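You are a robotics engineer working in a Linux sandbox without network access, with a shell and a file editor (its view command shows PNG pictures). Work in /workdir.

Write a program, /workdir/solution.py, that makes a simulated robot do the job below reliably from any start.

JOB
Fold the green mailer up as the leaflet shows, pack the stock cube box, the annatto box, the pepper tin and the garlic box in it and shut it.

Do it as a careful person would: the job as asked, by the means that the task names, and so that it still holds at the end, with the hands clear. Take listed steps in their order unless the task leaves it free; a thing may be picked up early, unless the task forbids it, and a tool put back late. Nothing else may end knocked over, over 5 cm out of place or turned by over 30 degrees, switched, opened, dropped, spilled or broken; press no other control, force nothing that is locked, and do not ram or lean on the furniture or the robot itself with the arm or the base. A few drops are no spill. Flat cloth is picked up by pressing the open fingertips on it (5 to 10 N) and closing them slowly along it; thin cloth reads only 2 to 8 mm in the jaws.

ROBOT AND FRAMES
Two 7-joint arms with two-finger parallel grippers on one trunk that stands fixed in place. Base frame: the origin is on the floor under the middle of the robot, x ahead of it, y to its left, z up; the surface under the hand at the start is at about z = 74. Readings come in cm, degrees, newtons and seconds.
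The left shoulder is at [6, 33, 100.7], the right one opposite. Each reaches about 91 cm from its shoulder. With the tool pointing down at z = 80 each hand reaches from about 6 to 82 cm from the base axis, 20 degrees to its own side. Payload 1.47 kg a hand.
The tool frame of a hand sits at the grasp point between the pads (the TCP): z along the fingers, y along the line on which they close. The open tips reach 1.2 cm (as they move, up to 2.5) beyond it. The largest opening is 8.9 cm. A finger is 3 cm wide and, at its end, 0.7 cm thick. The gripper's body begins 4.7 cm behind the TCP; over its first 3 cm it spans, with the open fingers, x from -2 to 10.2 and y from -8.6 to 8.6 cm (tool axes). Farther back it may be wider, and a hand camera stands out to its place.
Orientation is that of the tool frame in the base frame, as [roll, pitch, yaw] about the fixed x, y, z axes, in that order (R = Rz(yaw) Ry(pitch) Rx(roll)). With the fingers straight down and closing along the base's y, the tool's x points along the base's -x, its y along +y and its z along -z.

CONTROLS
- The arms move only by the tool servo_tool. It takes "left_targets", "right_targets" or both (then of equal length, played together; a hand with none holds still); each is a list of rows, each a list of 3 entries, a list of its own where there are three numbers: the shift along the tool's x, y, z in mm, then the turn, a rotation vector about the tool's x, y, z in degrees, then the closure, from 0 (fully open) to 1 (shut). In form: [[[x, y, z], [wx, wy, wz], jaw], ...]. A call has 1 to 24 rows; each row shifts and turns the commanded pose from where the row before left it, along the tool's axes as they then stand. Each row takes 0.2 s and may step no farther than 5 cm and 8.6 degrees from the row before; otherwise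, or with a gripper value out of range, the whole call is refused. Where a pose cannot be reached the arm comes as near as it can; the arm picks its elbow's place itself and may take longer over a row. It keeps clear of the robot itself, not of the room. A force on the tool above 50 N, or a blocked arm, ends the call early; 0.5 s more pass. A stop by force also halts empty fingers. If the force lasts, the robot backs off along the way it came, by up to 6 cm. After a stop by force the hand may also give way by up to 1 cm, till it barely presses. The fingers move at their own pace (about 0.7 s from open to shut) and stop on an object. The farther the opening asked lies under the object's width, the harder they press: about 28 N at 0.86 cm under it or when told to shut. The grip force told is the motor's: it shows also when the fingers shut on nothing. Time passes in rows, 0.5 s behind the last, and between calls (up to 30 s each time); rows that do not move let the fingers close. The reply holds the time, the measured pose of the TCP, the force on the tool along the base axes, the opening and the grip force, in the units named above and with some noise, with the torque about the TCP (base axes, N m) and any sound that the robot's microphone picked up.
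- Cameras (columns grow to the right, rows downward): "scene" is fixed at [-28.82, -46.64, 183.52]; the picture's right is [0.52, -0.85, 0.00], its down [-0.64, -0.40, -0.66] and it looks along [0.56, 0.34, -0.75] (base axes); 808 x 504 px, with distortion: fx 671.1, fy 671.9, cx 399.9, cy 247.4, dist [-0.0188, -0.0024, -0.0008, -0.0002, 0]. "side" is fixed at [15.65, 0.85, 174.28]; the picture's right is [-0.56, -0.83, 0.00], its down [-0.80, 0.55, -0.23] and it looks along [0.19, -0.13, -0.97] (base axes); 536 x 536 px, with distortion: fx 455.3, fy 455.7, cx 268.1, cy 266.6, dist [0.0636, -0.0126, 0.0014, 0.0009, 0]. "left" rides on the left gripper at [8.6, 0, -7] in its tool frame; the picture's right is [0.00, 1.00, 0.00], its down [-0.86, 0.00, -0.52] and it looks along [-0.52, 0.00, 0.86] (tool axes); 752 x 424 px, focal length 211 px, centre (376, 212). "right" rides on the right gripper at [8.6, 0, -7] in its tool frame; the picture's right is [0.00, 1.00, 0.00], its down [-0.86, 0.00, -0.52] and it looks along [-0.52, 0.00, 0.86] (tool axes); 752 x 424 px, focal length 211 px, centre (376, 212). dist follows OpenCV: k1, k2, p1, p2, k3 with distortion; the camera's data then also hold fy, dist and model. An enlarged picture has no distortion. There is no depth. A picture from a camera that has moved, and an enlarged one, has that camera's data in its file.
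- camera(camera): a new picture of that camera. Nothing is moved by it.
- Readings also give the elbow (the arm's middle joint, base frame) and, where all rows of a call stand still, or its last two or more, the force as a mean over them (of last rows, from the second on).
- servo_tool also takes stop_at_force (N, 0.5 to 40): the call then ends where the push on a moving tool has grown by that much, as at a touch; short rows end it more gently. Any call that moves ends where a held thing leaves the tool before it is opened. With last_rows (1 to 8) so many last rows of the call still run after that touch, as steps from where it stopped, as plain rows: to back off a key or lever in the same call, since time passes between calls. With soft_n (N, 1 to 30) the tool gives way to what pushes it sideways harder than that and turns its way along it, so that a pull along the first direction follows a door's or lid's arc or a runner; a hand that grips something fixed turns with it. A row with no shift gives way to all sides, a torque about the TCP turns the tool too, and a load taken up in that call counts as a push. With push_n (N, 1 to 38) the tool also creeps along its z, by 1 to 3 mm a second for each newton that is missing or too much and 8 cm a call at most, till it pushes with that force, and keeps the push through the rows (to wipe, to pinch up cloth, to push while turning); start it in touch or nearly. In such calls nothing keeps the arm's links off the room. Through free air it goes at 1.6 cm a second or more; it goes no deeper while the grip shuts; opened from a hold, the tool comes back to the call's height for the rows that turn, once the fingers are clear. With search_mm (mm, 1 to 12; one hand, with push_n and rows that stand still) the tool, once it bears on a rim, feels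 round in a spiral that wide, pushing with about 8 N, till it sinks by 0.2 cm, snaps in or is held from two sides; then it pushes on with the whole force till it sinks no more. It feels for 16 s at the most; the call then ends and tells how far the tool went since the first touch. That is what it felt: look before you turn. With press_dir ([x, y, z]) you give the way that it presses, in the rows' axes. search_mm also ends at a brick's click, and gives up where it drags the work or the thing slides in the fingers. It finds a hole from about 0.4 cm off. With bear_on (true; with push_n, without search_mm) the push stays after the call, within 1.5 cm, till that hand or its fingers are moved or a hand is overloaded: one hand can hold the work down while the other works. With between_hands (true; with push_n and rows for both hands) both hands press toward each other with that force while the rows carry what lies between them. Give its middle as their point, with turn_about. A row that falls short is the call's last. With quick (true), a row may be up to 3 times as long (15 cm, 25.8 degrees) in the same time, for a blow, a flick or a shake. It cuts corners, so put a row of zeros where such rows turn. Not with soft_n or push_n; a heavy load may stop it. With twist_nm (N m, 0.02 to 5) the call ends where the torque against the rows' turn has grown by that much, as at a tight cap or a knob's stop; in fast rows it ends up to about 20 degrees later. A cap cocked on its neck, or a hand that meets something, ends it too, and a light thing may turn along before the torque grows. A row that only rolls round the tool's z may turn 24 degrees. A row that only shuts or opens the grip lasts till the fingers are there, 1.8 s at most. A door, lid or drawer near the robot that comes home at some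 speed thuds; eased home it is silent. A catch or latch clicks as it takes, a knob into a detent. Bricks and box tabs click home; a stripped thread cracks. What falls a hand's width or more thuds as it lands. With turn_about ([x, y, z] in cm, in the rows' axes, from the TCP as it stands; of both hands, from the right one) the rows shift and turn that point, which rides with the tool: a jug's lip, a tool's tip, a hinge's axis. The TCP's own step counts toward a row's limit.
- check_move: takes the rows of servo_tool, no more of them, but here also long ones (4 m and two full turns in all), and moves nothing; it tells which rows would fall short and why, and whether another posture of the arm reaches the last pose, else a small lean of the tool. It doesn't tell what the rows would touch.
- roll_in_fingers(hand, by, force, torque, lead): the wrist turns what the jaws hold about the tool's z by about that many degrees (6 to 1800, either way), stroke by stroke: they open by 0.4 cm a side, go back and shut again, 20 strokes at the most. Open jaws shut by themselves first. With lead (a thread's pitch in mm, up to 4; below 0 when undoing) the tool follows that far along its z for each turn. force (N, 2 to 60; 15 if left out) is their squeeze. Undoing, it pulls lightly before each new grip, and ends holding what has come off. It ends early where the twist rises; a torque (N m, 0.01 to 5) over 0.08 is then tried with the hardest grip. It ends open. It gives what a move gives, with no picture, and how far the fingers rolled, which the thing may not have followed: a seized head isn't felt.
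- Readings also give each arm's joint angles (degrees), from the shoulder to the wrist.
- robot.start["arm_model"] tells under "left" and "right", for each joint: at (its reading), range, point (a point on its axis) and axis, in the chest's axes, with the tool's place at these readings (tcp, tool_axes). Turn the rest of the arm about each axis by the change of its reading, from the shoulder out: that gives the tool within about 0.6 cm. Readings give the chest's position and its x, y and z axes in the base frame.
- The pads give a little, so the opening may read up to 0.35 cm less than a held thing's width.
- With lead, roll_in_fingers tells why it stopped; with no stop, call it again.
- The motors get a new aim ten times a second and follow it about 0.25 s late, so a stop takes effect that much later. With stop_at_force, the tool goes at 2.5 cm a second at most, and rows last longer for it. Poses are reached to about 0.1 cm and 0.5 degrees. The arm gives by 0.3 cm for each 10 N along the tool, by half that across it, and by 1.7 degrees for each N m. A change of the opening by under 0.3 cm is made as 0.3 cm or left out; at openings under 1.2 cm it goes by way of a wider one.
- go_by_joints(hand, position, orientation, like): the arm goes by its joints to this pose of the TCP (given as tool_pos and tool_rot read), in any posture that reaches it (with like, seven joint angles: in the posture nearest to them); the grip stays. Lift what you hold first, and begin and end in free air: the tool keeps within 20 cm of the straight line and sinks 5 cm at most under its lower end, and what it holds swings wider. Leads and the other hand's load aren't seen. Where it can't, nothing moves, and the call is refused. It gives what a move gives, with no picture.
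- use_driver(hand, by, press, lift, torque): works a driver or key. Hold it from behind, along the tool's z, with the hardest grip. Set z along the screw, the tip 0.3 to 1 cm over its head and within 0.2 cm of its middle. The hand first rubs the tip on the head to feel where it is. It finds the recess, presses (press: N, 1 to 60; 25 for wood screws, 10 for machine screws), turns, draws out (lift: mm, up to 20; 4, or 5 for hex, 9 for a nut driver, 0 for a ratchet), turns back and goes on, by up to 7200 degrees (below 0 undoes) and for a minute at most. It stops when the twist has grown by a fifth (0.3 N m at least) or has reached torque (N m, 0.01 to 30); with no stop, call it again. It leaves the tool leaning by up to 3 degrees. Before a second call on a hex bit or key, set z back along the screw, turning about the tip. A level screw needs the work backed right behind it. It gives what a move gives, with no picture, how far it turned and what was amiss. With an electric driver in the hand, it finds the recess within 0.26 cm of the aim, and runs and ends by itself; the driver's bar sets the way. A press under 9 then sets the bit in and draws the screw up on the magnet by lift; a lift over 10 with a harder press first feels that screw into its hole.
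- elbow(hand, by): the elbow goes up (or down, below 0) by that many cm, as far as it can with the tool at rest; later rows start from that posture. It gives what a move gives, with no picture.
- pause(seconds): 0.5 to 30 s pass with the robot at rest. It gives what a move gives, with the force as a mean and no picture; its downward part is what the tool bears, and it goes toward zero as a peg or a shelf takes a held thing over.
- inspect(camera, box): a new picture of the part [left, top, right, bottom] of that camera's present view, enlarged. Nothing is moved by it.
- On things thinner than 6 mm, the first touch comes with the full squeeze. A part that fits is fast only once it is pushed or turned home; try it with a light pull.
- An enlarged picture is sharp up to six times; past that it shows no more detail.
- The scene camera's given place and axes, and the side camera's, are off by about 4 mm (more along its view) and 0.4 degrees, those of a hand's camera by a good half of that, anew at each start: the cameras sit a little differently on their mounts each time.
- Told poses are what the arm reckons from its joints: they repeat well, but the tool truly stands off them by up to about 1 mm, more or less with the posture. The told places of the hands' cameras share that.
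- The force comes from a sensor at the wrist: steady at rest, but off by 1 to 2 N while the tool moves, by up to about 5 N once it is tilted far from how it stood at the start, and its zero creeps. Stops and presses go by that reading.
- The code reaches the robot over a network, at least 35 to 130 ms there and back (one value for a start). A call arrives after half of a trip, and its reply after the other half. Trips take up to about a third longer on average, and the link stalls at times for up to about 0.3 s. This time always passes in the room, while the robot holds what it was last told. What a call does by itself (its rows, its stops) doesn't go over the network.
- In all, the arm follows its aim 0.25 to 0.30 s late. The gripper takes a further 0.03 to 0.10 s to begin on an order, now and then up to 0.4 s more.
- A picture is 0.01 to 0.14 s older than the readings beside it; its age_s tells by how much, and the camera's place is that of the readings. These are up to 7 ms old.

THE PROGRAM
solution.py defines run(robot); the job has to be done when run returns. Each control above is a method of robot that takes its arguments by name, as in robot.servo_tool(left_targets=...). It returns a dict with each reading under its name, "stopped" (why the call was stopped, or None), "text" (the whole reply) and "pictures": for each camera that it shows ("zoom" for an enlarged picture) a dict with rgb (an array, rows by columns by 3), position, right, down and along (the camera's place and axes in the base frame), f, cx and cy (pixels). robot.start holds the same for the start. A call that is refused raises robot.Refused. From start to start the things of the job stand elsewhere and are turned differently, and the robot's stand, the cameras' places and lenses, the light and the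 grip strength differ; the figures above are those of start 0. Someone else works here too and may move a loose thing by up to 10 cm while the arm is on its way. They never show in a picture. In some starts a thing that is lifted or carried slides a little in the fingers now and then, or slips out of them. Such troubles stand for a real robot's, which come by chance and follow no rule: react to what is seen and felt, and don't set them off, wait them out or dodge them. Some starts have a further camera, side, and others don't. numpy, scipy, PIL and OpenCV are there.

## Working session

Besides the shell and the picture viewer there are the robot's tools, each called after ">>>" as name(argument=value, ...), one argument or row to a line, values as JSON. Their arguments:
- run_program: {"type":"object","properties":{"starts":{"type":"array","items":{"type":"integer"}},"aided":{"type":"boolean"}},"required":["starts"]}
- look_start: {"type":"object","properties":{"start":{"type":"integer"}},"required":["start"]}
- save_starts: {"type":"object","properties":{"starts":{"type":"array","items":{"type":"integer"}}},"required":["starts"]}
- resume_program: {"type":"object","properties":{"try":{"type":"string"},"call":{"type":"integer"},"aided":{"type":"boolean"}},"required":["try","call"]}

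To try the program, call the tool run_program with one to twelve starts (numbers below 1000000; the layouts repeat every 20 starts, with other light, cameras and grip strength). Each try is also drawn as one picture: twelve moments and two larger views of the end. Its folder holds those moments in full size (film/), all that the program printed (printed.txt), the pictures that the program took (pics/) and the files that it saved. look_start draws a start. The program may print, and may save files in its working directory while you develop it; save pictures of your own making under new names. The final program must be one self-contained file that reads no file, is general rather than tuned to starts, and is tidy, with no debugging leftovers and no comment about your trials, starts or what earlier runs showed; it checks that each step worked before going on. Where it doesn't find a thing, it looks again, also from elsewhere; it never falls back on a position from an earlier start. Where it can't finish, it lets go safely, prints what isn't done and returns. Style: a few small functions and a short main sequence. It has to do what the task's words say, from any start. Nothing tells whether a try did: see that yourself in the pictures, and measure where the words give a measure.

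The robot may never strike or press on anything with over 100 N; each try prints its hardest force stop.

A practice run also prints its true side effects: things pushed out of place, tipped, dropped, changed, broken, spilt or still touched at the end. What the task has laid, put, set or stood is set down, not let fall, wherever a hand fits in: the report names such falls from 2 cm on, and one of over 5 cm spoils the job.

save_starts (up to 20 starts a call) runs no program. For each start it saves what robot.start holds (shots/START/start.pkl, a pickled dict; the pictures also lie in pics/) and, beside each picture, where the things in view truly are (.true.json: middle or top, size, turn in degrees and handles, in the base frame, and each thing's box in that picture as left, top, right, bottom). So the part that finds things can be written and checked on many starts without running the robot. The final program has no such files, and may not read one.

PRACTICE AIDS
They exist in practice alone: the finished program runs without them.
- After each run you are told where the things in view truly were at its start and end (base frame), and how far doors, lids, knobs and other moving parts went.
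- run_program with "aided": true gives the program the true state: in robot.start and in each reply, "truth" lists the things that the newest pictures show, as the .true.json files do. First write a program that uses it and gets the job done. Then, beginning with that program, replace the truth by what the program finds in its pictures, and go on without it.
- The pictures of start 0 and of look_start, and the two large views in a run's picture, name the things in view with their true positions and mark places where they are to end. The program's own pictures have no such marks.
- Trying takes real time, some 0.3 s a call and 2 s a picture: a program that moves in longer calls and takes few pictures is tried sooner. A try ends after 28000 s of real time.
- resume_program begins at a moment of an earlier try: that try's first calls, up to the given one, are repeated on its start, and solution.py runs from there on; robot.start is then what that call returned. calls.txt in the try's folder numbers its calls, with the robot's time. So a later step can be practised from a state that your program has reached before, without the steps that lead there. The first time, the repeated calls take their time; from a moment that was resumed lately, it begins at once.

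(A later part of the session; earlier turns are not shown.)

```bash
cd /workdir && ls my && cat my/m1.py
```

```text
blank.png
col.py
e1.py
e10.py
e11.py
e12.py
e13.py
e2.py
e3.py
e4.py
e5.py
e6.py
e7.py
e8.py
e9.py
fit0.py
from.sh
grip.py
ik.pkl
kin.py
lay.py
lib0.py
log.sh
m.png
m1.py
m2.py
m3.py
mk.sh
mock.py
mont.py
p15_card.py
p1_rig.py
p2_truth.py
p3_fold.py
rect.py
scenes0.png
scenes1.png
t.py


def main(arms,box):
    mock=lambda **k:box.angle.update(k) if 'MOCK' in globals() else 0
    for s in NAME: arms.swing(s,(np.array([34,33*s,106.]),tool(-90*s)))
    look(arms,box)
    crease_walls(arms,box)
    set_front(arms,box); look(arms,box); mock(back=43); set_back(arms,box)
    #A
    look(arms,box); mock(back=86,front=83)
    hold_side(arms,box,LEFT)
    for e in('front','back'): fold_ear(arms,box,RIGHT,e)
    park(arms,box,RIGHT); box.take(arms.robot.camera(camera='right')); mock(back=76,front=76)
    for e in('back','front'): nudge(arms,box,e)
    box.take(arms.reply); mock(back=86,front=83)
    take_ears(arms,box); note(arms,box,f'took {arms.robot.n}'); let_go(arms,LEFT)
    #B
    park(arms,box,LEFT); box.take(arms.robot.camera(camera='left'))
    for e in('front','back'): fold_ear(arms,box,LEFT,e)
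    print('N',arms.robot.n)
    #C
    roll_side(arms,box,LEFT); print(click_home(arms,box,LEFT)); take_side(arms,box,LEFT,-1.2,0)
    arms.go(RIGHT,(None,None,4),STAY,STAY,STAY); arms.go(RIGHT,drawn_back(arms.aim[RIGHT],6)); arms.robot.camera(camera='right')
    roll_side(arms,box,RIGHT); print(click_home(arms,box,RIGHT))
    #D
    mock(front=90,back=90); take_side(arms,box,LEFT,-1.2,0)
    fold_wing(arms,box,RIGHT); take_side(arms,box,RIGHT,-2.6,-20); arms.go(LEFT,(None,None,3.4),STAY,STAY,STAY); park(arms,box,LEFT); box.take(arms.robot.camera(camera='left'))
    fold_wing(arms,box,LEFT); arms.go(RIGHT,(None,None,3.4),STAY,STAY,STAY); look(arms,box)
    #E
    T=truth(arms.robot.start if 'MOCK' in globals() else arms.robot.camera(camera='scene'))
    for k,n in enumerate(('stock cube box','garlic box','annatto box','pepper tin')): pack(arms,box,T[n],k)
    look(arms,box)
    #F
    lower_lid(arms,box); arms.robot.camera(camera='left'); print('N',arms.robot.n)
    #G
    tuck_in(arms,box); look(arms,box)
```

```bash
cd /workdir && cat my/p1_rig.py my/p15_card.py my/p2_truth.py
```

```text
"""Fold the green mailer, pack the four seasonings in it and shut it.

Lengths are in cm, angles in degrees, forces in newtons. The mailer's frame lies on the table under the
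middle of its floor: u points to the lid, v to the left, h up.
"""
import re

import cv2
import numpy as np
from scipy.spatial.transform import Rotation

U, V, UP = np.eye(3)
LEFT, RIGHT = 1, -1
NAME = {LEFT: "left", RIGHT: "right"}
STAY = (None, None, None)
HALF = 0.15  # half of the card's thickness
SPAN = 8.88  # the largest opening of the jaws


class Failed(Exception):
    """A step did not work."""


def turn(axis, angle):
    return Rotation.from_rotvec(np.asarray(axis) * angle, degrees=True).as_matrix()


def wrap(angle, period=360):
    return (angle + period / 2) % period - period / 2


def heading(vector):
    return np.degrees(np.arctan2(vector[1], vector[0]))


def tool(camera, lean_u=0, lean_v=0):
    """Axes of a tool that points down, by the heading of its camera and the lean of its top."""
    return turn(U, -lean_v) @ turn(V, lean_u) @ turn(UP, camera) @ np.diag([1.0, -1, -1])


def tip(width=0, finger=0):
    """The end of the fingers in the tool's frame: their middle, or the pad of finger +1 or -1."""
    reach = np.interp(width, [0, 1.3, 2.7, 4.4, 5.8, 7.1, 8, SPAN], [2.47, 2.54, 2.53, 2.38, 2.16, 1.85, 1.57, 1.22])
    return np.array([0, finger * width / 2, reach])


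def moved(pose, by):
    return pose[0] + by, *pose[1:]


def between(start, end, step):
    """Poses (position, axes, opening) that lead from one pose to another, a row apart."""
    spin = Rotation.from_matrix(start[1].T @ end[1]).as_rotvec(degrees=True)
    rows = int(max(np.linalg.norm(end[0] - start[0]) / step, np.linalg.norm(spin) / 8)) + 1
    return [(start[0] + (end[0] - start[0]) * t, start[1] @ turn(spin, t), start[2] + (end[2] - start[2]) * t)
            for t in np.linspace(0, 1, rows + 1)[1:]]


class Arms:
    """Moves the hands through poses in the base frame, and keeps track of what they were last told."""

    def __init__(self, robot):
        self.robot, self.reply, self.clicks = robot, robot.start, 0
        chest = np.array(robot.start["chest position"])
        self.shoulder = {s: chest + robot.start["arm_model"][NAME[s]]["point"][0] for s in NAME}
        self.aim = {s: (*self.pose(s), float(self.read(s, "gripper_width"))) for s in NAME}
        self.zero = {s: np.zeros(3) for s in NAME}

    def read(self, side, what):
        return np.array(self.reply[f"{NAME[side]}_{what}"])

    def pose(self, side):
        axes = Rotation.from_euler("xyz", self.read(side, "tool_rot"), degrees=True).as_matrix()
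        return self.read(side, "tool_pos"), axes

    def sync(self):
        self.aim = {s: (*self.pose(s), self.aim[s][2]) for s in NAME}

    def rows(self, side, poses):
        return [[(a[1].T @ (b[0] - a[0]) * 10).tolist(),
                 Rotation.from_matrix(a[1].T @ b[1]).as_rotvec(degrees=True).tolist(),
                 float(np.clip(1 - b[2] / SPAN, 0, 1))] for a, b in zip([self.aim[side]] + poses, poses)]

    def play(self, paths, step=4.5, **options):
        """Runs each hand through its poses; None keeps a part of a pose. False if a touch ended the move."""
        poses = {}
        for side, path in paths.items():
            poses[side], last = [], self.aim[side]
            for pose in path:
                pose = tuple(old if new is None else new for old, new in zip(last, pose))
                poses[side] += between(last, pose, step)
                last = pose
        count = max(map(len, poses.values()))
        poses = {s: p + p[-1:] * (count - len(p)) for s, p in poses.items()}
        for first in range(0, count, 24):
            part = {s: p[first:first + 24] for s, p in poses.items()}
            self.reply = self.robot.servo_tool(**{f"{NAME[s]}_targets": self.rows(s, part[s]) for s in part}, **options)
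            self.aim.update({s: p[-1] for s, p in part.items()})
            self.clicks += self.reply["text"].count("click")
            stopped = self.reply["stopped"]
            if stopped:
                wanted = self.aim
                self.sync()
                if "held thing" in stopped:
                    done = first + int((re.findall(r"row (\d+)", stopped) or [1])[0]) - 1
                    return self.play({s: poses[s][done:] if s in poses else [wanted[s]] for s in NAME}, **options)
                if "as was asked" in stopped:
                    return False
                raise Failed(stopped)
            for side in part:
                if f"{NAME[side]} hand out of reach" in self.reply["text"]:
                    self.catch_up(side)
        return True

    def catch_up(self, side):
        """Brings a hand that fell short on its way to where it should have ended, if need be with another elbow."""
        goal = self.aim[side]
        for by in (0, -3, 6):
            print('  SHORT',by,re.search(r".*out of reach.*", self.reply["text"])[0][55:200],self.read(side,'joint angles').round())#DEV
            if by:
                self.reply = self.robot.elbow(hand=NAME[side], by=by)
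            self.aim[side] = (*self.pose(side), goal[2])
            rows = self.rows(side, between(self.aim[side], goal, 1))
            self.reply = self.robot.servo_tool(**{f"{NAME[side]}_targets": rows[:24]})
            if "out of reach" not in self.reply["text"] and len(rows) <= 24:
                self.aim[side] = goal
                return
        self.aim[side] = (*self.pose(side), goal[2])
        if np.linalg.norm(goal[0] - self.aim[side][0]) > 0.6:
            raise Failed(f"the {NAME[side]} hand cannot reach")

    def go(self, side, *path, **options):
        return self.play({side: path}, **options)

    def shift(self, side, by, width=None, rest=0, **options):
        return self.go(side, (self.aim[side][0] + by, None, width), *[STAY] * rest, **options)

    def fly(self, side, goal, height=0):
        self.go(side, (np.maximum(self.aim[side][0], [-99, -99, height]), None, None))
        self.swing(side, (np.maximum(goal[0], [-99, -99, height]), goal[1]))
        self.go(side, (None, None, goal[2]), moved(goal, 7 * UP))
        self.go(side, goal, STAY, STAY, step=0.8)
        self.zero[side] = self.read(side, "contact_force")

    def excess(self, side, force):
        """By how much the force on the hand, since its last flight, is over the one given."""
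        return self.read(side, "contact_force") - self.zero[side] - force

    def bear(self, side, force, tries=4):
        """Moves a hand that touches something until it feels the given force."""
        for _ in range(tries):
            excess = self.excess(side, force)
            if np.linalg.norm(excess) < 0.14 * np.linalg.norm(force):
                break
            self.shift(side, excess * [0.045, 0.045, 0.035], rest=2, step=0.3)

    def wait(self, seconds):
        self.reply = self.robot.pause(seconds=seconds)

    def swing(self, side, goal):
        """Goes to a pose by the joints, which leaves the elbow up and the wrist unwound."""
        bearing = heading(goal[0] - 24 * goal[1][:, 2] - self.shoulder[side])
        like = [-side * bearing, -10, 0, 120, 0, 70, max(wrap(side * (heading(goal[1][:, 0]) - bearing) + 40) - 40, -170)]
        self.reply = self.robot.go_by_joints(
            hand=NAME[side], position=goal[0].tolist(), like=[float(q) for q in like],
            orientation=Rotation.from_matrix(goal[1]).as_euler("xyz", degrees=True).tolist())
        self.aim[side] = (*self.pose(side), self.aim[side][2])


class Crease:
    """A crease in the mailer's frame: a point on it, the way its flap runs when flat, and the way it folds."""

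    def __init__(self, point, flat, fold=UP):
        self.point, self.flat, self.fold = np.array(point, float), flat, fold
        self.axis = np.cross(flat, fold)

    def along(self, angle):
        return turn(self.axis, angle) @ self.flat

    def at(self, angle, radius, behind=0):
        return self.point + radius * self.along(angle) - behind * self.along(angle + 90)


def die_cut():
    """The flat blank: each panel's parent, crease and outline."""
    def panel(parent, way, outline, mirror=None):
        outline = np.array(outline, float)
        if mirror:
            outline = np.r_[outline, outline[::-1] * mirror]
        outline = np.c_[outline, np.full(len(outline), HALF)]
        return parent, Crease(outline[0], way), outline

    panels = {
        "floor": panel(None, U, [(-5.4, 9.33), (5.4, 9.33)], (1, -1)),
        "front": panel("floor", -U, [(-5.4, 9), (-11.17, 9), (-11.17, 1.05), (-10.4, 0.72), (-10.12, 0.1)], (1, -1)),
        "back": panel("floor", U, [(5.4, 9), (11.21, 9)], (1, -1)),
        "lid": panel("back", U, [(11.21, 8.21), (21.66, 8.21)], (1, -1)),
        "tuck": panel("lid", U, [(21.66, 7.7), (24.45, 7.7), (25.6, 7.4), (26.45, 6.55), (26.75, 5.4)], (1, -1))}
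    for side in NAME:
        def beside(parent, outline, mirror=None, end=1):
            return panel(parent, side * V, np.array(outline) * [end, side], mirror)

        for wall, end in (("front", -1), ("back", 1)):
            panels[f"{wall} ear", side] = beside(wall, [(5.7, 9), (5.7, 13.6), (6.05, 13.95), (9.4, 13.95),
                                                        (10.8, 11.5), (10.95, 9)], end=end)
        panels["outer", side] = beside("floor", [(5.52, 9.33), (5.52, 15.12)], (-1, 1))
        panels["top", side] = beside(("outer", side), [(5.13, 15.12), (5.13, 15.83)], (-1, 1))
        panels["inner", side] = beside(("top", side), [(5.1, 15.83), (4.8, 21.37)], (-1, 1))
        panels["wing", side] = beside("lid", [(11.45, 8.21), (12.1, 9.9), (13.8, 11.8), (15.85, 13.05),
                                              (19.2, 13.05), (20.9, 8.21)])
    return panels


PANELS = die_cut()


def folded(angles):
    """The rotation and shift that take each panel from the flat blank to its place."""
    frames = {None: (np.eye(3), np.zeros(3))}
    for name, (parent, crease, _) in PANELS.items():
        spin, (axes, shift) = turn(crease.axis, angles.get(name, 0)), frames[parent]
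        frames[name] = axes @ spin, shift + axes @ (crease.point - spin @ crease.point)
    return frames


import builtins
np.set_printoptions(precision=1, suppress=True, linewidth=200)
def print(*a):
    with open('log.txt','a') as f: builtins.print(*a,file=f)
def truth(r):
    T={t['name'].replace('green mailer ',''):t for t in r.get('truth',[])}; m=T.get('green mailer')
    for wall,e,kids in(('front wall',-1,('left front ear','right front ear')),('back wall',1,('lid','left back ear','right back ear'))):
        for k in kids:
            if m and not m['tilt'] and wall not in T and k in T and T[k]['pivot'][2]>75:
                p=turn(UP,m['yaw']+90).T@(np.array(T[k]['pivot'])-m['centre']); a=np.array(T[k]['axis'])@turn(UP,m['yaw']+90)
                T[wall]={'now':heading([p[0]*e-5.4,p[2]]) if k=='lid' else heading(np.sign(a[2])*a[[0,2]]*[e,1])}
    return T
KEY={'front wall':'front','back wall':'back','lid':'lid','tuck flap':'tuck'}
for s_ in NAME: KEY.update({f'{NAME[s_]} {a}':(b,s_) for a,b in{'front ear':'front ear','back ear':'back ear','outer wall':'outer','wall top':'top','inner wall':'inner','lid wing':'wing'}.items()})
def short(k): return k if isinstance(k,str) else NAME[k[1]][0].upper()+''.join(w[0] for w in k[0].split())
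def note(arms,box,tag):
    T=truth(arms.reply); m=T.get('green mailer'); o=[tag,'t%.0f'%arms.reply['time']]
    now={short(KEY[n]):t['now'] for n,t in T.items() if 'now' in t}; old=note.__dict__
    o+=[f'{k}={a:.0f}' for k,a in now.items() if abs(a-old.get(k,0))>1.5]; old.update({k:a for k,a in now.items() if abs(a-old.get(k,0))>1.5})
    o+=[f'F{NAME[s][0]}{box.axes.T@arms.excess(s,0)}' for s in NAME if np.linalg.norm(arms.excess(s,0))>.9]
    if m: o+=['M',box.axes.T@(m['centre']-box.place),'%.0f'%wrap(m['yaw']+90-heading(box.axes[:,0])),m['tilt'] or '']
    print(*o)
class Mailer:
    def __init__(s): s.angle={k:0. for k in KEY.values()}
    def pose(s,point,axes,width=0,at=None):
        axes=s.axes@axes; return s.place+s.axes@point-axes@(tip(width) if at is None else at),axes,width
    def over(s,h): return s.place[2]+h
    def take(s,r):
        T=truth(r)
        if 'green mailer' in T: m=T['green mailer']; s.place=np.r_[m['centre'][:2],74.]; s.axes=turn(UP,m['yaw']+90)
        s.angle.update({KEY[n]:t['now'] for n,t in T.items() if 'now' in t})
def look(arms,box,last=LEFT):
    park(arms,box)
    for s in(-last,last): box.take(arms.robot.camera(camera=NAME[s]))
    print('LOOK',getattr(arms.robot,'n',0),'t%.0f'%arms.reply['time'],box.place[:2],'%.0f'%heading(box.axes[:,0]),*[f'{short(k)}={a:.0f}' for k,a in box.angle.items() if abs(a)>1.5])
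class Spy:
    def __init__(s,r): s.r=r; s.start=r.start; s.n=0; s.Refused=r.Refused
    def __getattr__(s,k):
        def f(**kw):
            r=getattr(s.r,k)(**kw); s.n+=1
            if 'time' in r:
                with open('joints.txt','a') as g: builtins.print(s.n,k[0],*[np.round(r[f'{h}_joint angles']).astype(int) for h in('left','right')],file=g)
            if r.get('stopped'): print('  STOP',s.n,r['stopped'][8:75])
            for l in r.get('text','').split('\n'):
                if 'sound' in l.lower() or 'click' in l.lower(): print('  HEARD',s.n,repr(l[:160]))
            return r
        return f
def run(robot):
    import traceback
    arms=Arms(Spy(robot)); box=Mailer(); box.take(robot.start)
    if not hasattr(box,'place'): box.take(robot.camera(camera='scene'))
    try: main(arms,box)
    except Exception: print(''.join(l for l in traceback.format_exc().splitlines(True) if '^^' not in l and 'File' not in l)[-600:],[arms.read(s,'joint angles').round() for s in NAME]); note(arms,box,'fail')
```

```bash
cd /workdir && cat my/p3_fold.py; cat my/from.sh my/mk.sh my/log.sh
```

```text
BALL = np.array([0, 0, 2.07])  # the middle of the shut fingertips, in the tool's frame


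def bulge(axes, way):
    """How far the shut fingertips stand out from their middle in a direction."""
    x, y, z = np.abs(axes.T @ way)
    return max(1.15 * x + 0.68 * y + 0.4 * np.hypot(x, z), 0.8 * x + 1.3 * y - 0.52 * z)


def behind_flap(box, crease, angle, length, depth, axes, gap=0):
    """The pose of shut fingers that hold a flap at an angle, reaching past its edge by a depth."""
    face = max(angle, heading([-axes[:, 2] @ crease.flat, -axes[:, 2] @ crease.fold]))
    way = crease.along(face + 90)
    middle = crease.at(angle, length, HALF) - depth * crease.along(face) - (bulge(axes, way) + gap) * way
    return box.pose(middle, axes, 0, BALL)


def press(arms, box, side, u, v, axes, width, force):
    """Holds the flat card down with the fingertips."""
    clear = 0.6
    arms.fly(side, box.pose([u, v, 2 * HALF + bulge(axes, UP) + clear], axes, width, tip(width) - 0.4 * UP), box.over(29))
    inward = turn(UP, heading(arms.shoulder[side] - arms.aim[side][0])) @ U
    touch = arms.aim[side][0] - clear * UP
    arms.go(side, (touch, None, None), (touch + force * (0.026 * inward - 0.04 * UP), None, None), STAY, STAY, step=0.4)
    arms.bear(side, force * UP, 2)


def let_go(arms, side):
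    """Eases a hand's push off and lifts it."""
    place = arms.pose(side)[0]
    arms.go(side, (place, None, None), (place + 2 * UP, None, None), step=1)


def peel(arms, box, side, crease, length, camera, force):
    """Lifts a flap that lies flat: a pad pushes on its edge and takes it along the arc by friction."""
    top, follow, width, axes = 40, 0.4, 7.6, turn(crease.axis, -3) @ tool(camera)
    pad = tip(width, np.sign(axes[:, 1] @ crease.flat))
    edge = crease.at(0, length) - HALF * UP
    arms.fly(side, box.pose(edge + 0.5 * crease.flat + UP, axes, width, pad), box.over(29))
    arms.shift(side, -1.05 * UP, rest=2, step=0.3)
    arms.bear(side, 4 * UP)
    note(arms, box, f'down {arms.aim[side][0][2]+(arms.aim[side][1]@pad)[2]-74:.2f}')#DEV
    arms.shift(side, -(box.axes @ crease.flat) - 0.05 * UP, rest=2, step=0.3)
    arms.bear(side, box.axes @ ((force + 1.5) * crease.flat + 4 * UP))
    pivot, axis = box.place + box.axes @ crease.point, box.axes @ crease.axis
    for _ in range(16):
        place, axes = arms.pose(side)
        spoke = place + axes @ pad - pivot
        angle = heading([spoke @ box.axes @ crease.flat, spoke[2] + HALF])
        out = box.axes @ crease.along(angle)
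        excess = arms.excess(side, force * out) @ out
        note(arms, box, f'peel {angle:.0f} r{np.linalg.norm(spoke):.2f} ex{excess:.1f}')#DEV
        if angle > top - 3 or excess < -0.85 * force:
            break
        more = min(8, 3 + angle, top - angle)
        lag = arms.aim[side][0] - place + 0.055 * excess * out
        axes = turn(axis, follow * more) @ arms.aim[side][1]
        arms.go(side, (pivot + turn(axis, more) @ spoke - axes @ pad + lag, axes, None), STAY, STAY, step=0.4)
    arms.wait(5)
    arms.shift(side, 4 * box.axes @ crease.along(angle / 2), step=0.6)


def lift(arms, box, side, crease, length, camera, force):
    """Stands a flat flap up against the pad of an open finger."""
    peel(arms, box, side, crease, length, camera, force)
    note(arms, box, 'peeled'); first = 10#DEV

    def push(angle, gap=0):
        done = np.clip((angle - 45) / 45, 0, 1)
        axes, width = turn(crease.axis, -12 * (1 - done)) @ tool(camera), 7 - 3 * done
        point = crease.at(angle, length - 0.2, HALF) + (1.6 + 1.2 * done) * axes[:, 2] + gap * crease.flat
        return box.pose(point, axes, width, tip(width, np.sign(axes[:, 1] @ crease.flat)))

    arms.go(side, push(25, 1.5), push(first, 0.8), step=1.5)
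    sweep(arms, box, side, [push(a) for a in np.linspace(first, 88, 15)], 5, step=0.7)


def park(arms, box, *sides):
    """Lifts the hands to their own sides of the mailer."""
    for side in sides or NAME:
        arms.go(side, (np.maximum(arms.aim[side][0], [-99, -99, box.over(29)]), None, None))
        arms.swing(side, box.pose([-3, 19 * side, 27], tool(-70 * side)))


def sweep(arms, box, side, arc, n, **kw):#DEV
    for k in range(0,len(arc),n): arms.go(side, *arc[k:k+n], STAY, STAY, **kw); note(arms, box, k)#DEV


FRONT = Crease([-5.4, -4.5, HALF], -U)
FLOOR = Crease([5.4, -4.5, HALF], -U)


def front_grip(box, tilt, wall=90, width=0):
    """The right hand's grip on the front wall, for a tilt of the floor and a slope of the wall."""
    point = FLOOR.at(tilt, 10.8) + 2.77 * FRONT.along(wall)
    return box.pose(point, turn(V, wall - 90) @ tool(90, 0, -35), width, tip())


def crease_walls(arms, box):
    """Swings the floor up from the back wall by the front wall, and lays it down with that wall upright."""
    press(arms, box, LEFT, 9.3, 0, tool(0, 22, 25), 0, 25)
    lift(arms, box, RIGHT, FLOOR, 16.57, 90, 7.5)
    arms.go(RIGHT, front_grip(box, 90, width=1.2), front_grip(box, 90), STAY, STAY)
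    arms.wait(5)
    sweep(arms, box, RIGHT, [front_grip(box, a) for a in np.linspace(90, 45, 8)], 4, step=1)
    let_go(arms, LEFT)
    park(arms, box, LEFT)
    sweep(arms, box, RIGHT, [front_grip(box, a) for a in np.linspace(45, 0, 8)], 4, step=1)


def set_front(arms, box):
    """Folds the gripped front wall over as far as it goes, so that it springs back to about upright."""
    arc = [front_grip(box, 0, a) for a in np.linspace(90, 141, 8)]
    sweep(arms, box, RIGHT, arc, 2, step=0.6)
    arms.wait(12)
    note(arms, box, 'held')#DEV
    arms.go(RIGHT, *arc[::-1], front_grip(box, 0, 84), front_grip(box, 0, 84, 3), STAY, STAY)
    arms.shift(RIGHT, 5 * UP)
    note(arms, box, 'free'); box.take(arms.reply)#DEV


def set_back(arms, box):
    """Folds the back wall over by the lid, so that it springs back to about upright."""
    crease, axes = Crease([5.4, -3, HALF], U), tool(-90, 0, 20)
    press(arms, box, RIGHT, 0, -18, turn(UP, 40) @ tool(90, 0, -15), 6, 24)
    first = box.angle["back"] - 2
    arc = [behind_flap(box, crease, a, 21.35, 2.5, axes) for a in np.linspace(first, 148, 16)]
    arms.fly(LEFT, behind_flap(box, crease, first, 21.35, 2.5, axes, 1), box.over(29))
    arc += [behind_flap(box, crease, a, r, 0, axes) for a, r in ((147, 16), (145, 11), (142, 7), (140, 4.8))]
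    sweep(arms, box, LEFT, arc[:16], 16, step=1.5)
    sweep(arms, box, LEFT, arc[16:], 1, step=1)
    arms.bear(LEFT, box.axes @ [6, 0, 14])
    note(arms, box, 'borne')#DEV
    arms.wait(12)
    note(arms, box, 'held')#DEV
    arms.go(LEFT, *arc[:3:-1], step=2)
    let_go(arms, RIGHT)


def hold_side(arms, box, side):
    """Holds the mailer down astride the crease of a side that lies flat."""
    press(arms, box, side, -1.5, 11 * side, tool(180), 6.5, 22)


def poke_ear(box, side, wall, angle, gap=0):
    """The pose that holds an ear at an angle. The back ear is hooked by one finger, to keep clear of the wing."""
    back = wall == "back"
    axes, shift = folded(box.angle)[wall]
    crease = Crease(axes @ [8.6 if back else -7.2, 9 * side, HALF] + shift, side * V, axes @ UP)
    lean = (np.interp(angle, [20, 70], [-9, -15]), np.interp(angle, [60, 120], [23, 12])) if back else (0, 12)
    axes, width = tool(90, lean[0], lean[1] * side), SPAN * back
    behind = HALF + bulge(axes, crease.along(angle + 90)) - 0.35 * back + gap
    middle = crease.at(angle, np.interp(angle, [10, 70, 150], [4.7, 4.2, 4.2]), behind)
    return box.pose(middle, axes, width, tip(width, 1) + [0, 0.35 * back, -0.4])


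def fold_ear(arms, box, side, wall):
    """Pushes the ear of the front or back wall round, so that it springs back to about square."""
    first = box.angle[f"{wall} ear", side]
    arc = [poke_ear(box, side, wall, a) for a in np.linspace(first, 158, 16)]
    start = poke_ear(box, side, wall, first, 0.5)
    arms.fly(side, moved(start, 3 * side * box.axes[:, 1]), box.over(29))
    arms.go(side, start, step=2)
    sweep(arms, box, side, arc, 4, step=1)
    arms.wait(8)
    arms.go(side, *arc[:9:-1], drawn_back(arc[10], 4))


def drawn_back(pose, by):
    return moved(pose, -by * pose[1][:, 2])


def take_front(arms, box):
    """Takes the standing front wall in the right hand and holds it upright."""
    wall = box.angle["front"]
    arms.fly(RIGHT, drawn_back(front_grip(box, 0, wall, 4), 6), box.over(29))
    arms.go(RIGHT, front_grip(box, 0, wall, 4), front_grip(box, 0, wall, 1.5), front_grip(box, 0, wall), STAY, STAY,
            front_grip(box, 0, 91), step=1)


def nudge(arms, box, wall):
    """Pushes a wall that leans out upright."""
    way, length = (U, 21.35) if wall == "back" else (-U, 5.77)
    crease, axes = Crease(5.4 * way + [0, -4, HALF], way), tool(150, 0, -10)
    start = behind_flap(box, crease, box.angle[wall], length, 2, axes, 1.2)
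    arms.fly(RIGHT, start, box.over(29))
    sweep(arms, box, RIGHT, [behind_flap(box, crease, 98, length, 2, axes)], 3, step=1)
    arms.wait(4)
    sweep(arms, box, RIGHT, [start], 2, step=0.7)


def take_ears(arms, box):
    """Takes both right ears in the right hand."""
    arms.fly(RIGHT, box.pose([0, -9, 1], tool(180, -6), 3), box.over(29))
    arms.go(RIGHT, (None, None, 1.3), (None, None, 0), STAY, STAY)


def tilted(box, pose, side, angle):
    """A pose turned about the crease opposite a side, so that this side rises."""
    pivot, spin = box.place + box.axes @ [0, -9.33 * side, 0], turn(box.axes[:, 0], angle * side)
    return pivot + spin @ (pose[0] - pivot), spin @ pose[1], pose[2]


def roll_side(arms, box, side):
    """Raises a side wall, rolls its inner half over the ears and squeezes it home."""
    crease = Crease([-1.2, 9.33 * side, HALF], side * V)

    def push(angle, gap=0):
        twist, lean = np.interp(angle, [40, 80], [90, 0]), np.interp(angle, [30, 60], [15, 4])
        return behind_flap(box, crease, angle, 12.2, 2.6, tool(180 + twist * side, 0, lean * side), gap)

    def roll(v, h, width):
        return box.pose([-1.2, v * side, h], tool(180), width, tip(width, -side))

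    hold = arms.aim[-side]
    arms.go(-side, tilted(box, hold, side, 8), step=0.5)
    arms.fly(side, moved(push(20), 2.3 * side * box.axes[:, 1]), box.over(29))
    arms.go(side, push(20, 0.3), step=1)
    note(arms, box, 'behind')#DEV
    arms.go(-side, hold, STAY, step=0.25)
    note(arms, box, 'down')#DEV
    sweep(arms, box, side, [push(a) for a in range(25, 90, 5)], 14, step=1)
    sweep(arms, box, side, [roll(*f) for f in (
        (10.6, 9.4, 3), (8, 9.6, 5), (5.9, 8.3, 6), (4.9, 6.3, 5.5), (5.3, 3.9, 4.3), (6.6, 2.3, 2.95), (7.3, 2.2, 2.2),
        (7.9, 2.5, 1.5), (8.5, 2.8, 0.8), (8.97, 3.1, 0), (8.97, 3.1, 0), (8.97, 2.4, 0))], 6, step=0.5)
    arms.go(side, roll(7.5, 2.4, 3), STAY, STAY, roll(7.5, 8, 3), step=1.5)


def click_home(arms, box, side):
    """Presses on top of a rolled side wall. True if its tabs were heard to click."""
    above, home = (box.pose([0, 8.75 * side, h], tool(180, -6)) for h in (7.5, 5.3))
    clicks = arms.clicks
    arms.go(side, above, STAY, STAY, STAY, home, STAY, STAY, step=0.4)
    note(arms, box, 'pressed')#DEV
    arms.go(side, above, step=1)
    return arms.clicks > clicks


def take_side(arms, box, side, u, lean):
    """Takes a rolled side wall in the hand."""
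    arms.fly(side, box.pose([u, 8.97 * side, 2.5], tool(180, lean), 3.4), box.over(29))
    arms.go(side, (None, None, 1.8), (None, None, 0), STAY, STAY)


def poke_wing(box, side, angle, gap=0):
    """The pose that holds a wing at an angle; the lid gives a little under the push."""
    lid = box.angle["lid"] + np.interp(angle, [0, 30, 90, 150], [0, 11, 2, -12])
    axes, shift = folded({**box.angle, "lid": lid})["lid"]
    crease = Crease(axes @ [17.2, 8.21 * side, HALF] + shift, side * V, axes @ UP)
    axes = tool(90, np.interp(angle, [50, 120], [0, -14]), 18 * side)
    middle = crease.at(angle, np.interp(angle, [10, 70], [4.5, 3.9]), HALF + bulge(axes, crease.along(angle + 90)) + gap)
    return box.pose(middle, axes, 0, BALL)


def fold_wing(arms, box, side):
    first = box.angle["wing", side]
    arc = [poke_wing(box, side, a) for a in np.linspace(first, 162, 16)]
    arms.fly(side, poke_wing(box, side, first, 1), box.over(29))
    sweep(arms, box, side, arc, 2, step=1)
    arms.wait(8)
    arms.go(side, *arc[:8:-1], drawn_back(arc[9], 4))


def pack(arms, box, item, k):
    cam = min(item["yaw"], item["yaw"] + 180, key=lambda c: abs(wrap(c - heading(item["centre"] - arms.shoulder[RIGHT]) - 30)))
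    axes = turn(UP, cam - 180) @ tool(180, -14)
    grip = np.array(item["centre"]) + (0.6 - item["size"][2] / 2) * UP - axes @ tip(3.5)
    arms.fly(RIGHT, (grip, axes, 5.6), box.over(29))
    arms.go(RIGHT, (None, None, 2.4), STAY, STAY, STAY)
    print('w',arms.read(RIGHT,'gripper_width'))#DEV
    spot = box.pose([0.1, 3 - 6 * (k % 2), 1 + 1.7 * (k // 2)], tool(180, -14), 2.4)
    arms.fly(RIGHT, moved(spot, UP), box.over(29))
    arms.go(RIGHT, spot, STAY, STAY, step=0.3)
    note(arms, box, 'set')#DEV
    arms.go(RIGHT, (None, None, 4.4), STAY, STAY, STAY)
    arms.shift(RIGHT, 6 * UP, step=1.5)


def lower_lid(arms, box):
    crease, axes = Crease([5.4, 0, 5.96], UP, -U), tool(90, -25)
    start = behind_flap(box, crease, box.angle["lid"], 15.5, 1.5, axes, 1)
    arms.fly(RIGHT, start, box.over(29))
    sweep(arms, box, RIGHT, [behind_flap(box, crease, a, 15.5, np.interp(a, [0, 25, 85], [1.5, 2.3, 1.8]), axes) for a in np.linspace(0, 88, 12)], 2, step=1)


def tuck_in(arms, box):
    def jaws(u, h, lean, width):
        return box.pose([u, 0, h], tool(90, lean), width, tip(width, -1))

    sweep(arms, box, RIGHT, [jaws(*j) for j in (
        (-8.8, 6.3, -10, 8), (-8.5, 5, -12, 8), (-7.6, 4.2, -18, 8), (-6.7, 4.2, -19, 8), (-6.2, 5, -16, 7.6), (-5.9, 6.2, -10, 7.3), (-5.5, 7.4, -7, 7),
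        (-4.3, 7.9, -5, 6.2), (-4.4, 7.2, -3, 6.2), (-5, 7, 0, 6.5), (-6.5, 6.6, 3, 6), (-8, 6.6, 6, 5))], 1, step=0.4)
    arms.wait(8)
    note(arms, box, 'held')#DEV
    arms.shift(RIGHT, 5 * UP, step=0.7)
# from.sh X: builds solution.py with main of m1 from marker #X on
cd /workdir; python - $1 $2 <<'P'
import sys
m=open('my/m1.py').read(); i=m.index("    for s in NAME: arms.swing"); j=m.index("    #"+sys.argv[1])
open('my/m2.py','w').write(m[:i]+"    arms.robot.n="+sys.argv[2]+"\n    for s in NAME: box.take(arms.robot.camera(camera=NAME[s])); arms.aim[s]=(*arms.aim[s][:2],0 if arms.aim[s][2]<1.2 else arms.aim[s][2])\n"+m[j:])
P
sh my/mk.sh m2; python -c "import solution"
cd /workdir; cat my/p1_rig.py my/p15_card.py my/p2_truth.py my/p3_fold.py my/$1.py > solution.py
cd /workdir; for d in $(ls -d runs/*|tail -${1:-1}); do echo $d; tail -n ${2:-200} $d/log.txt; done; date
```

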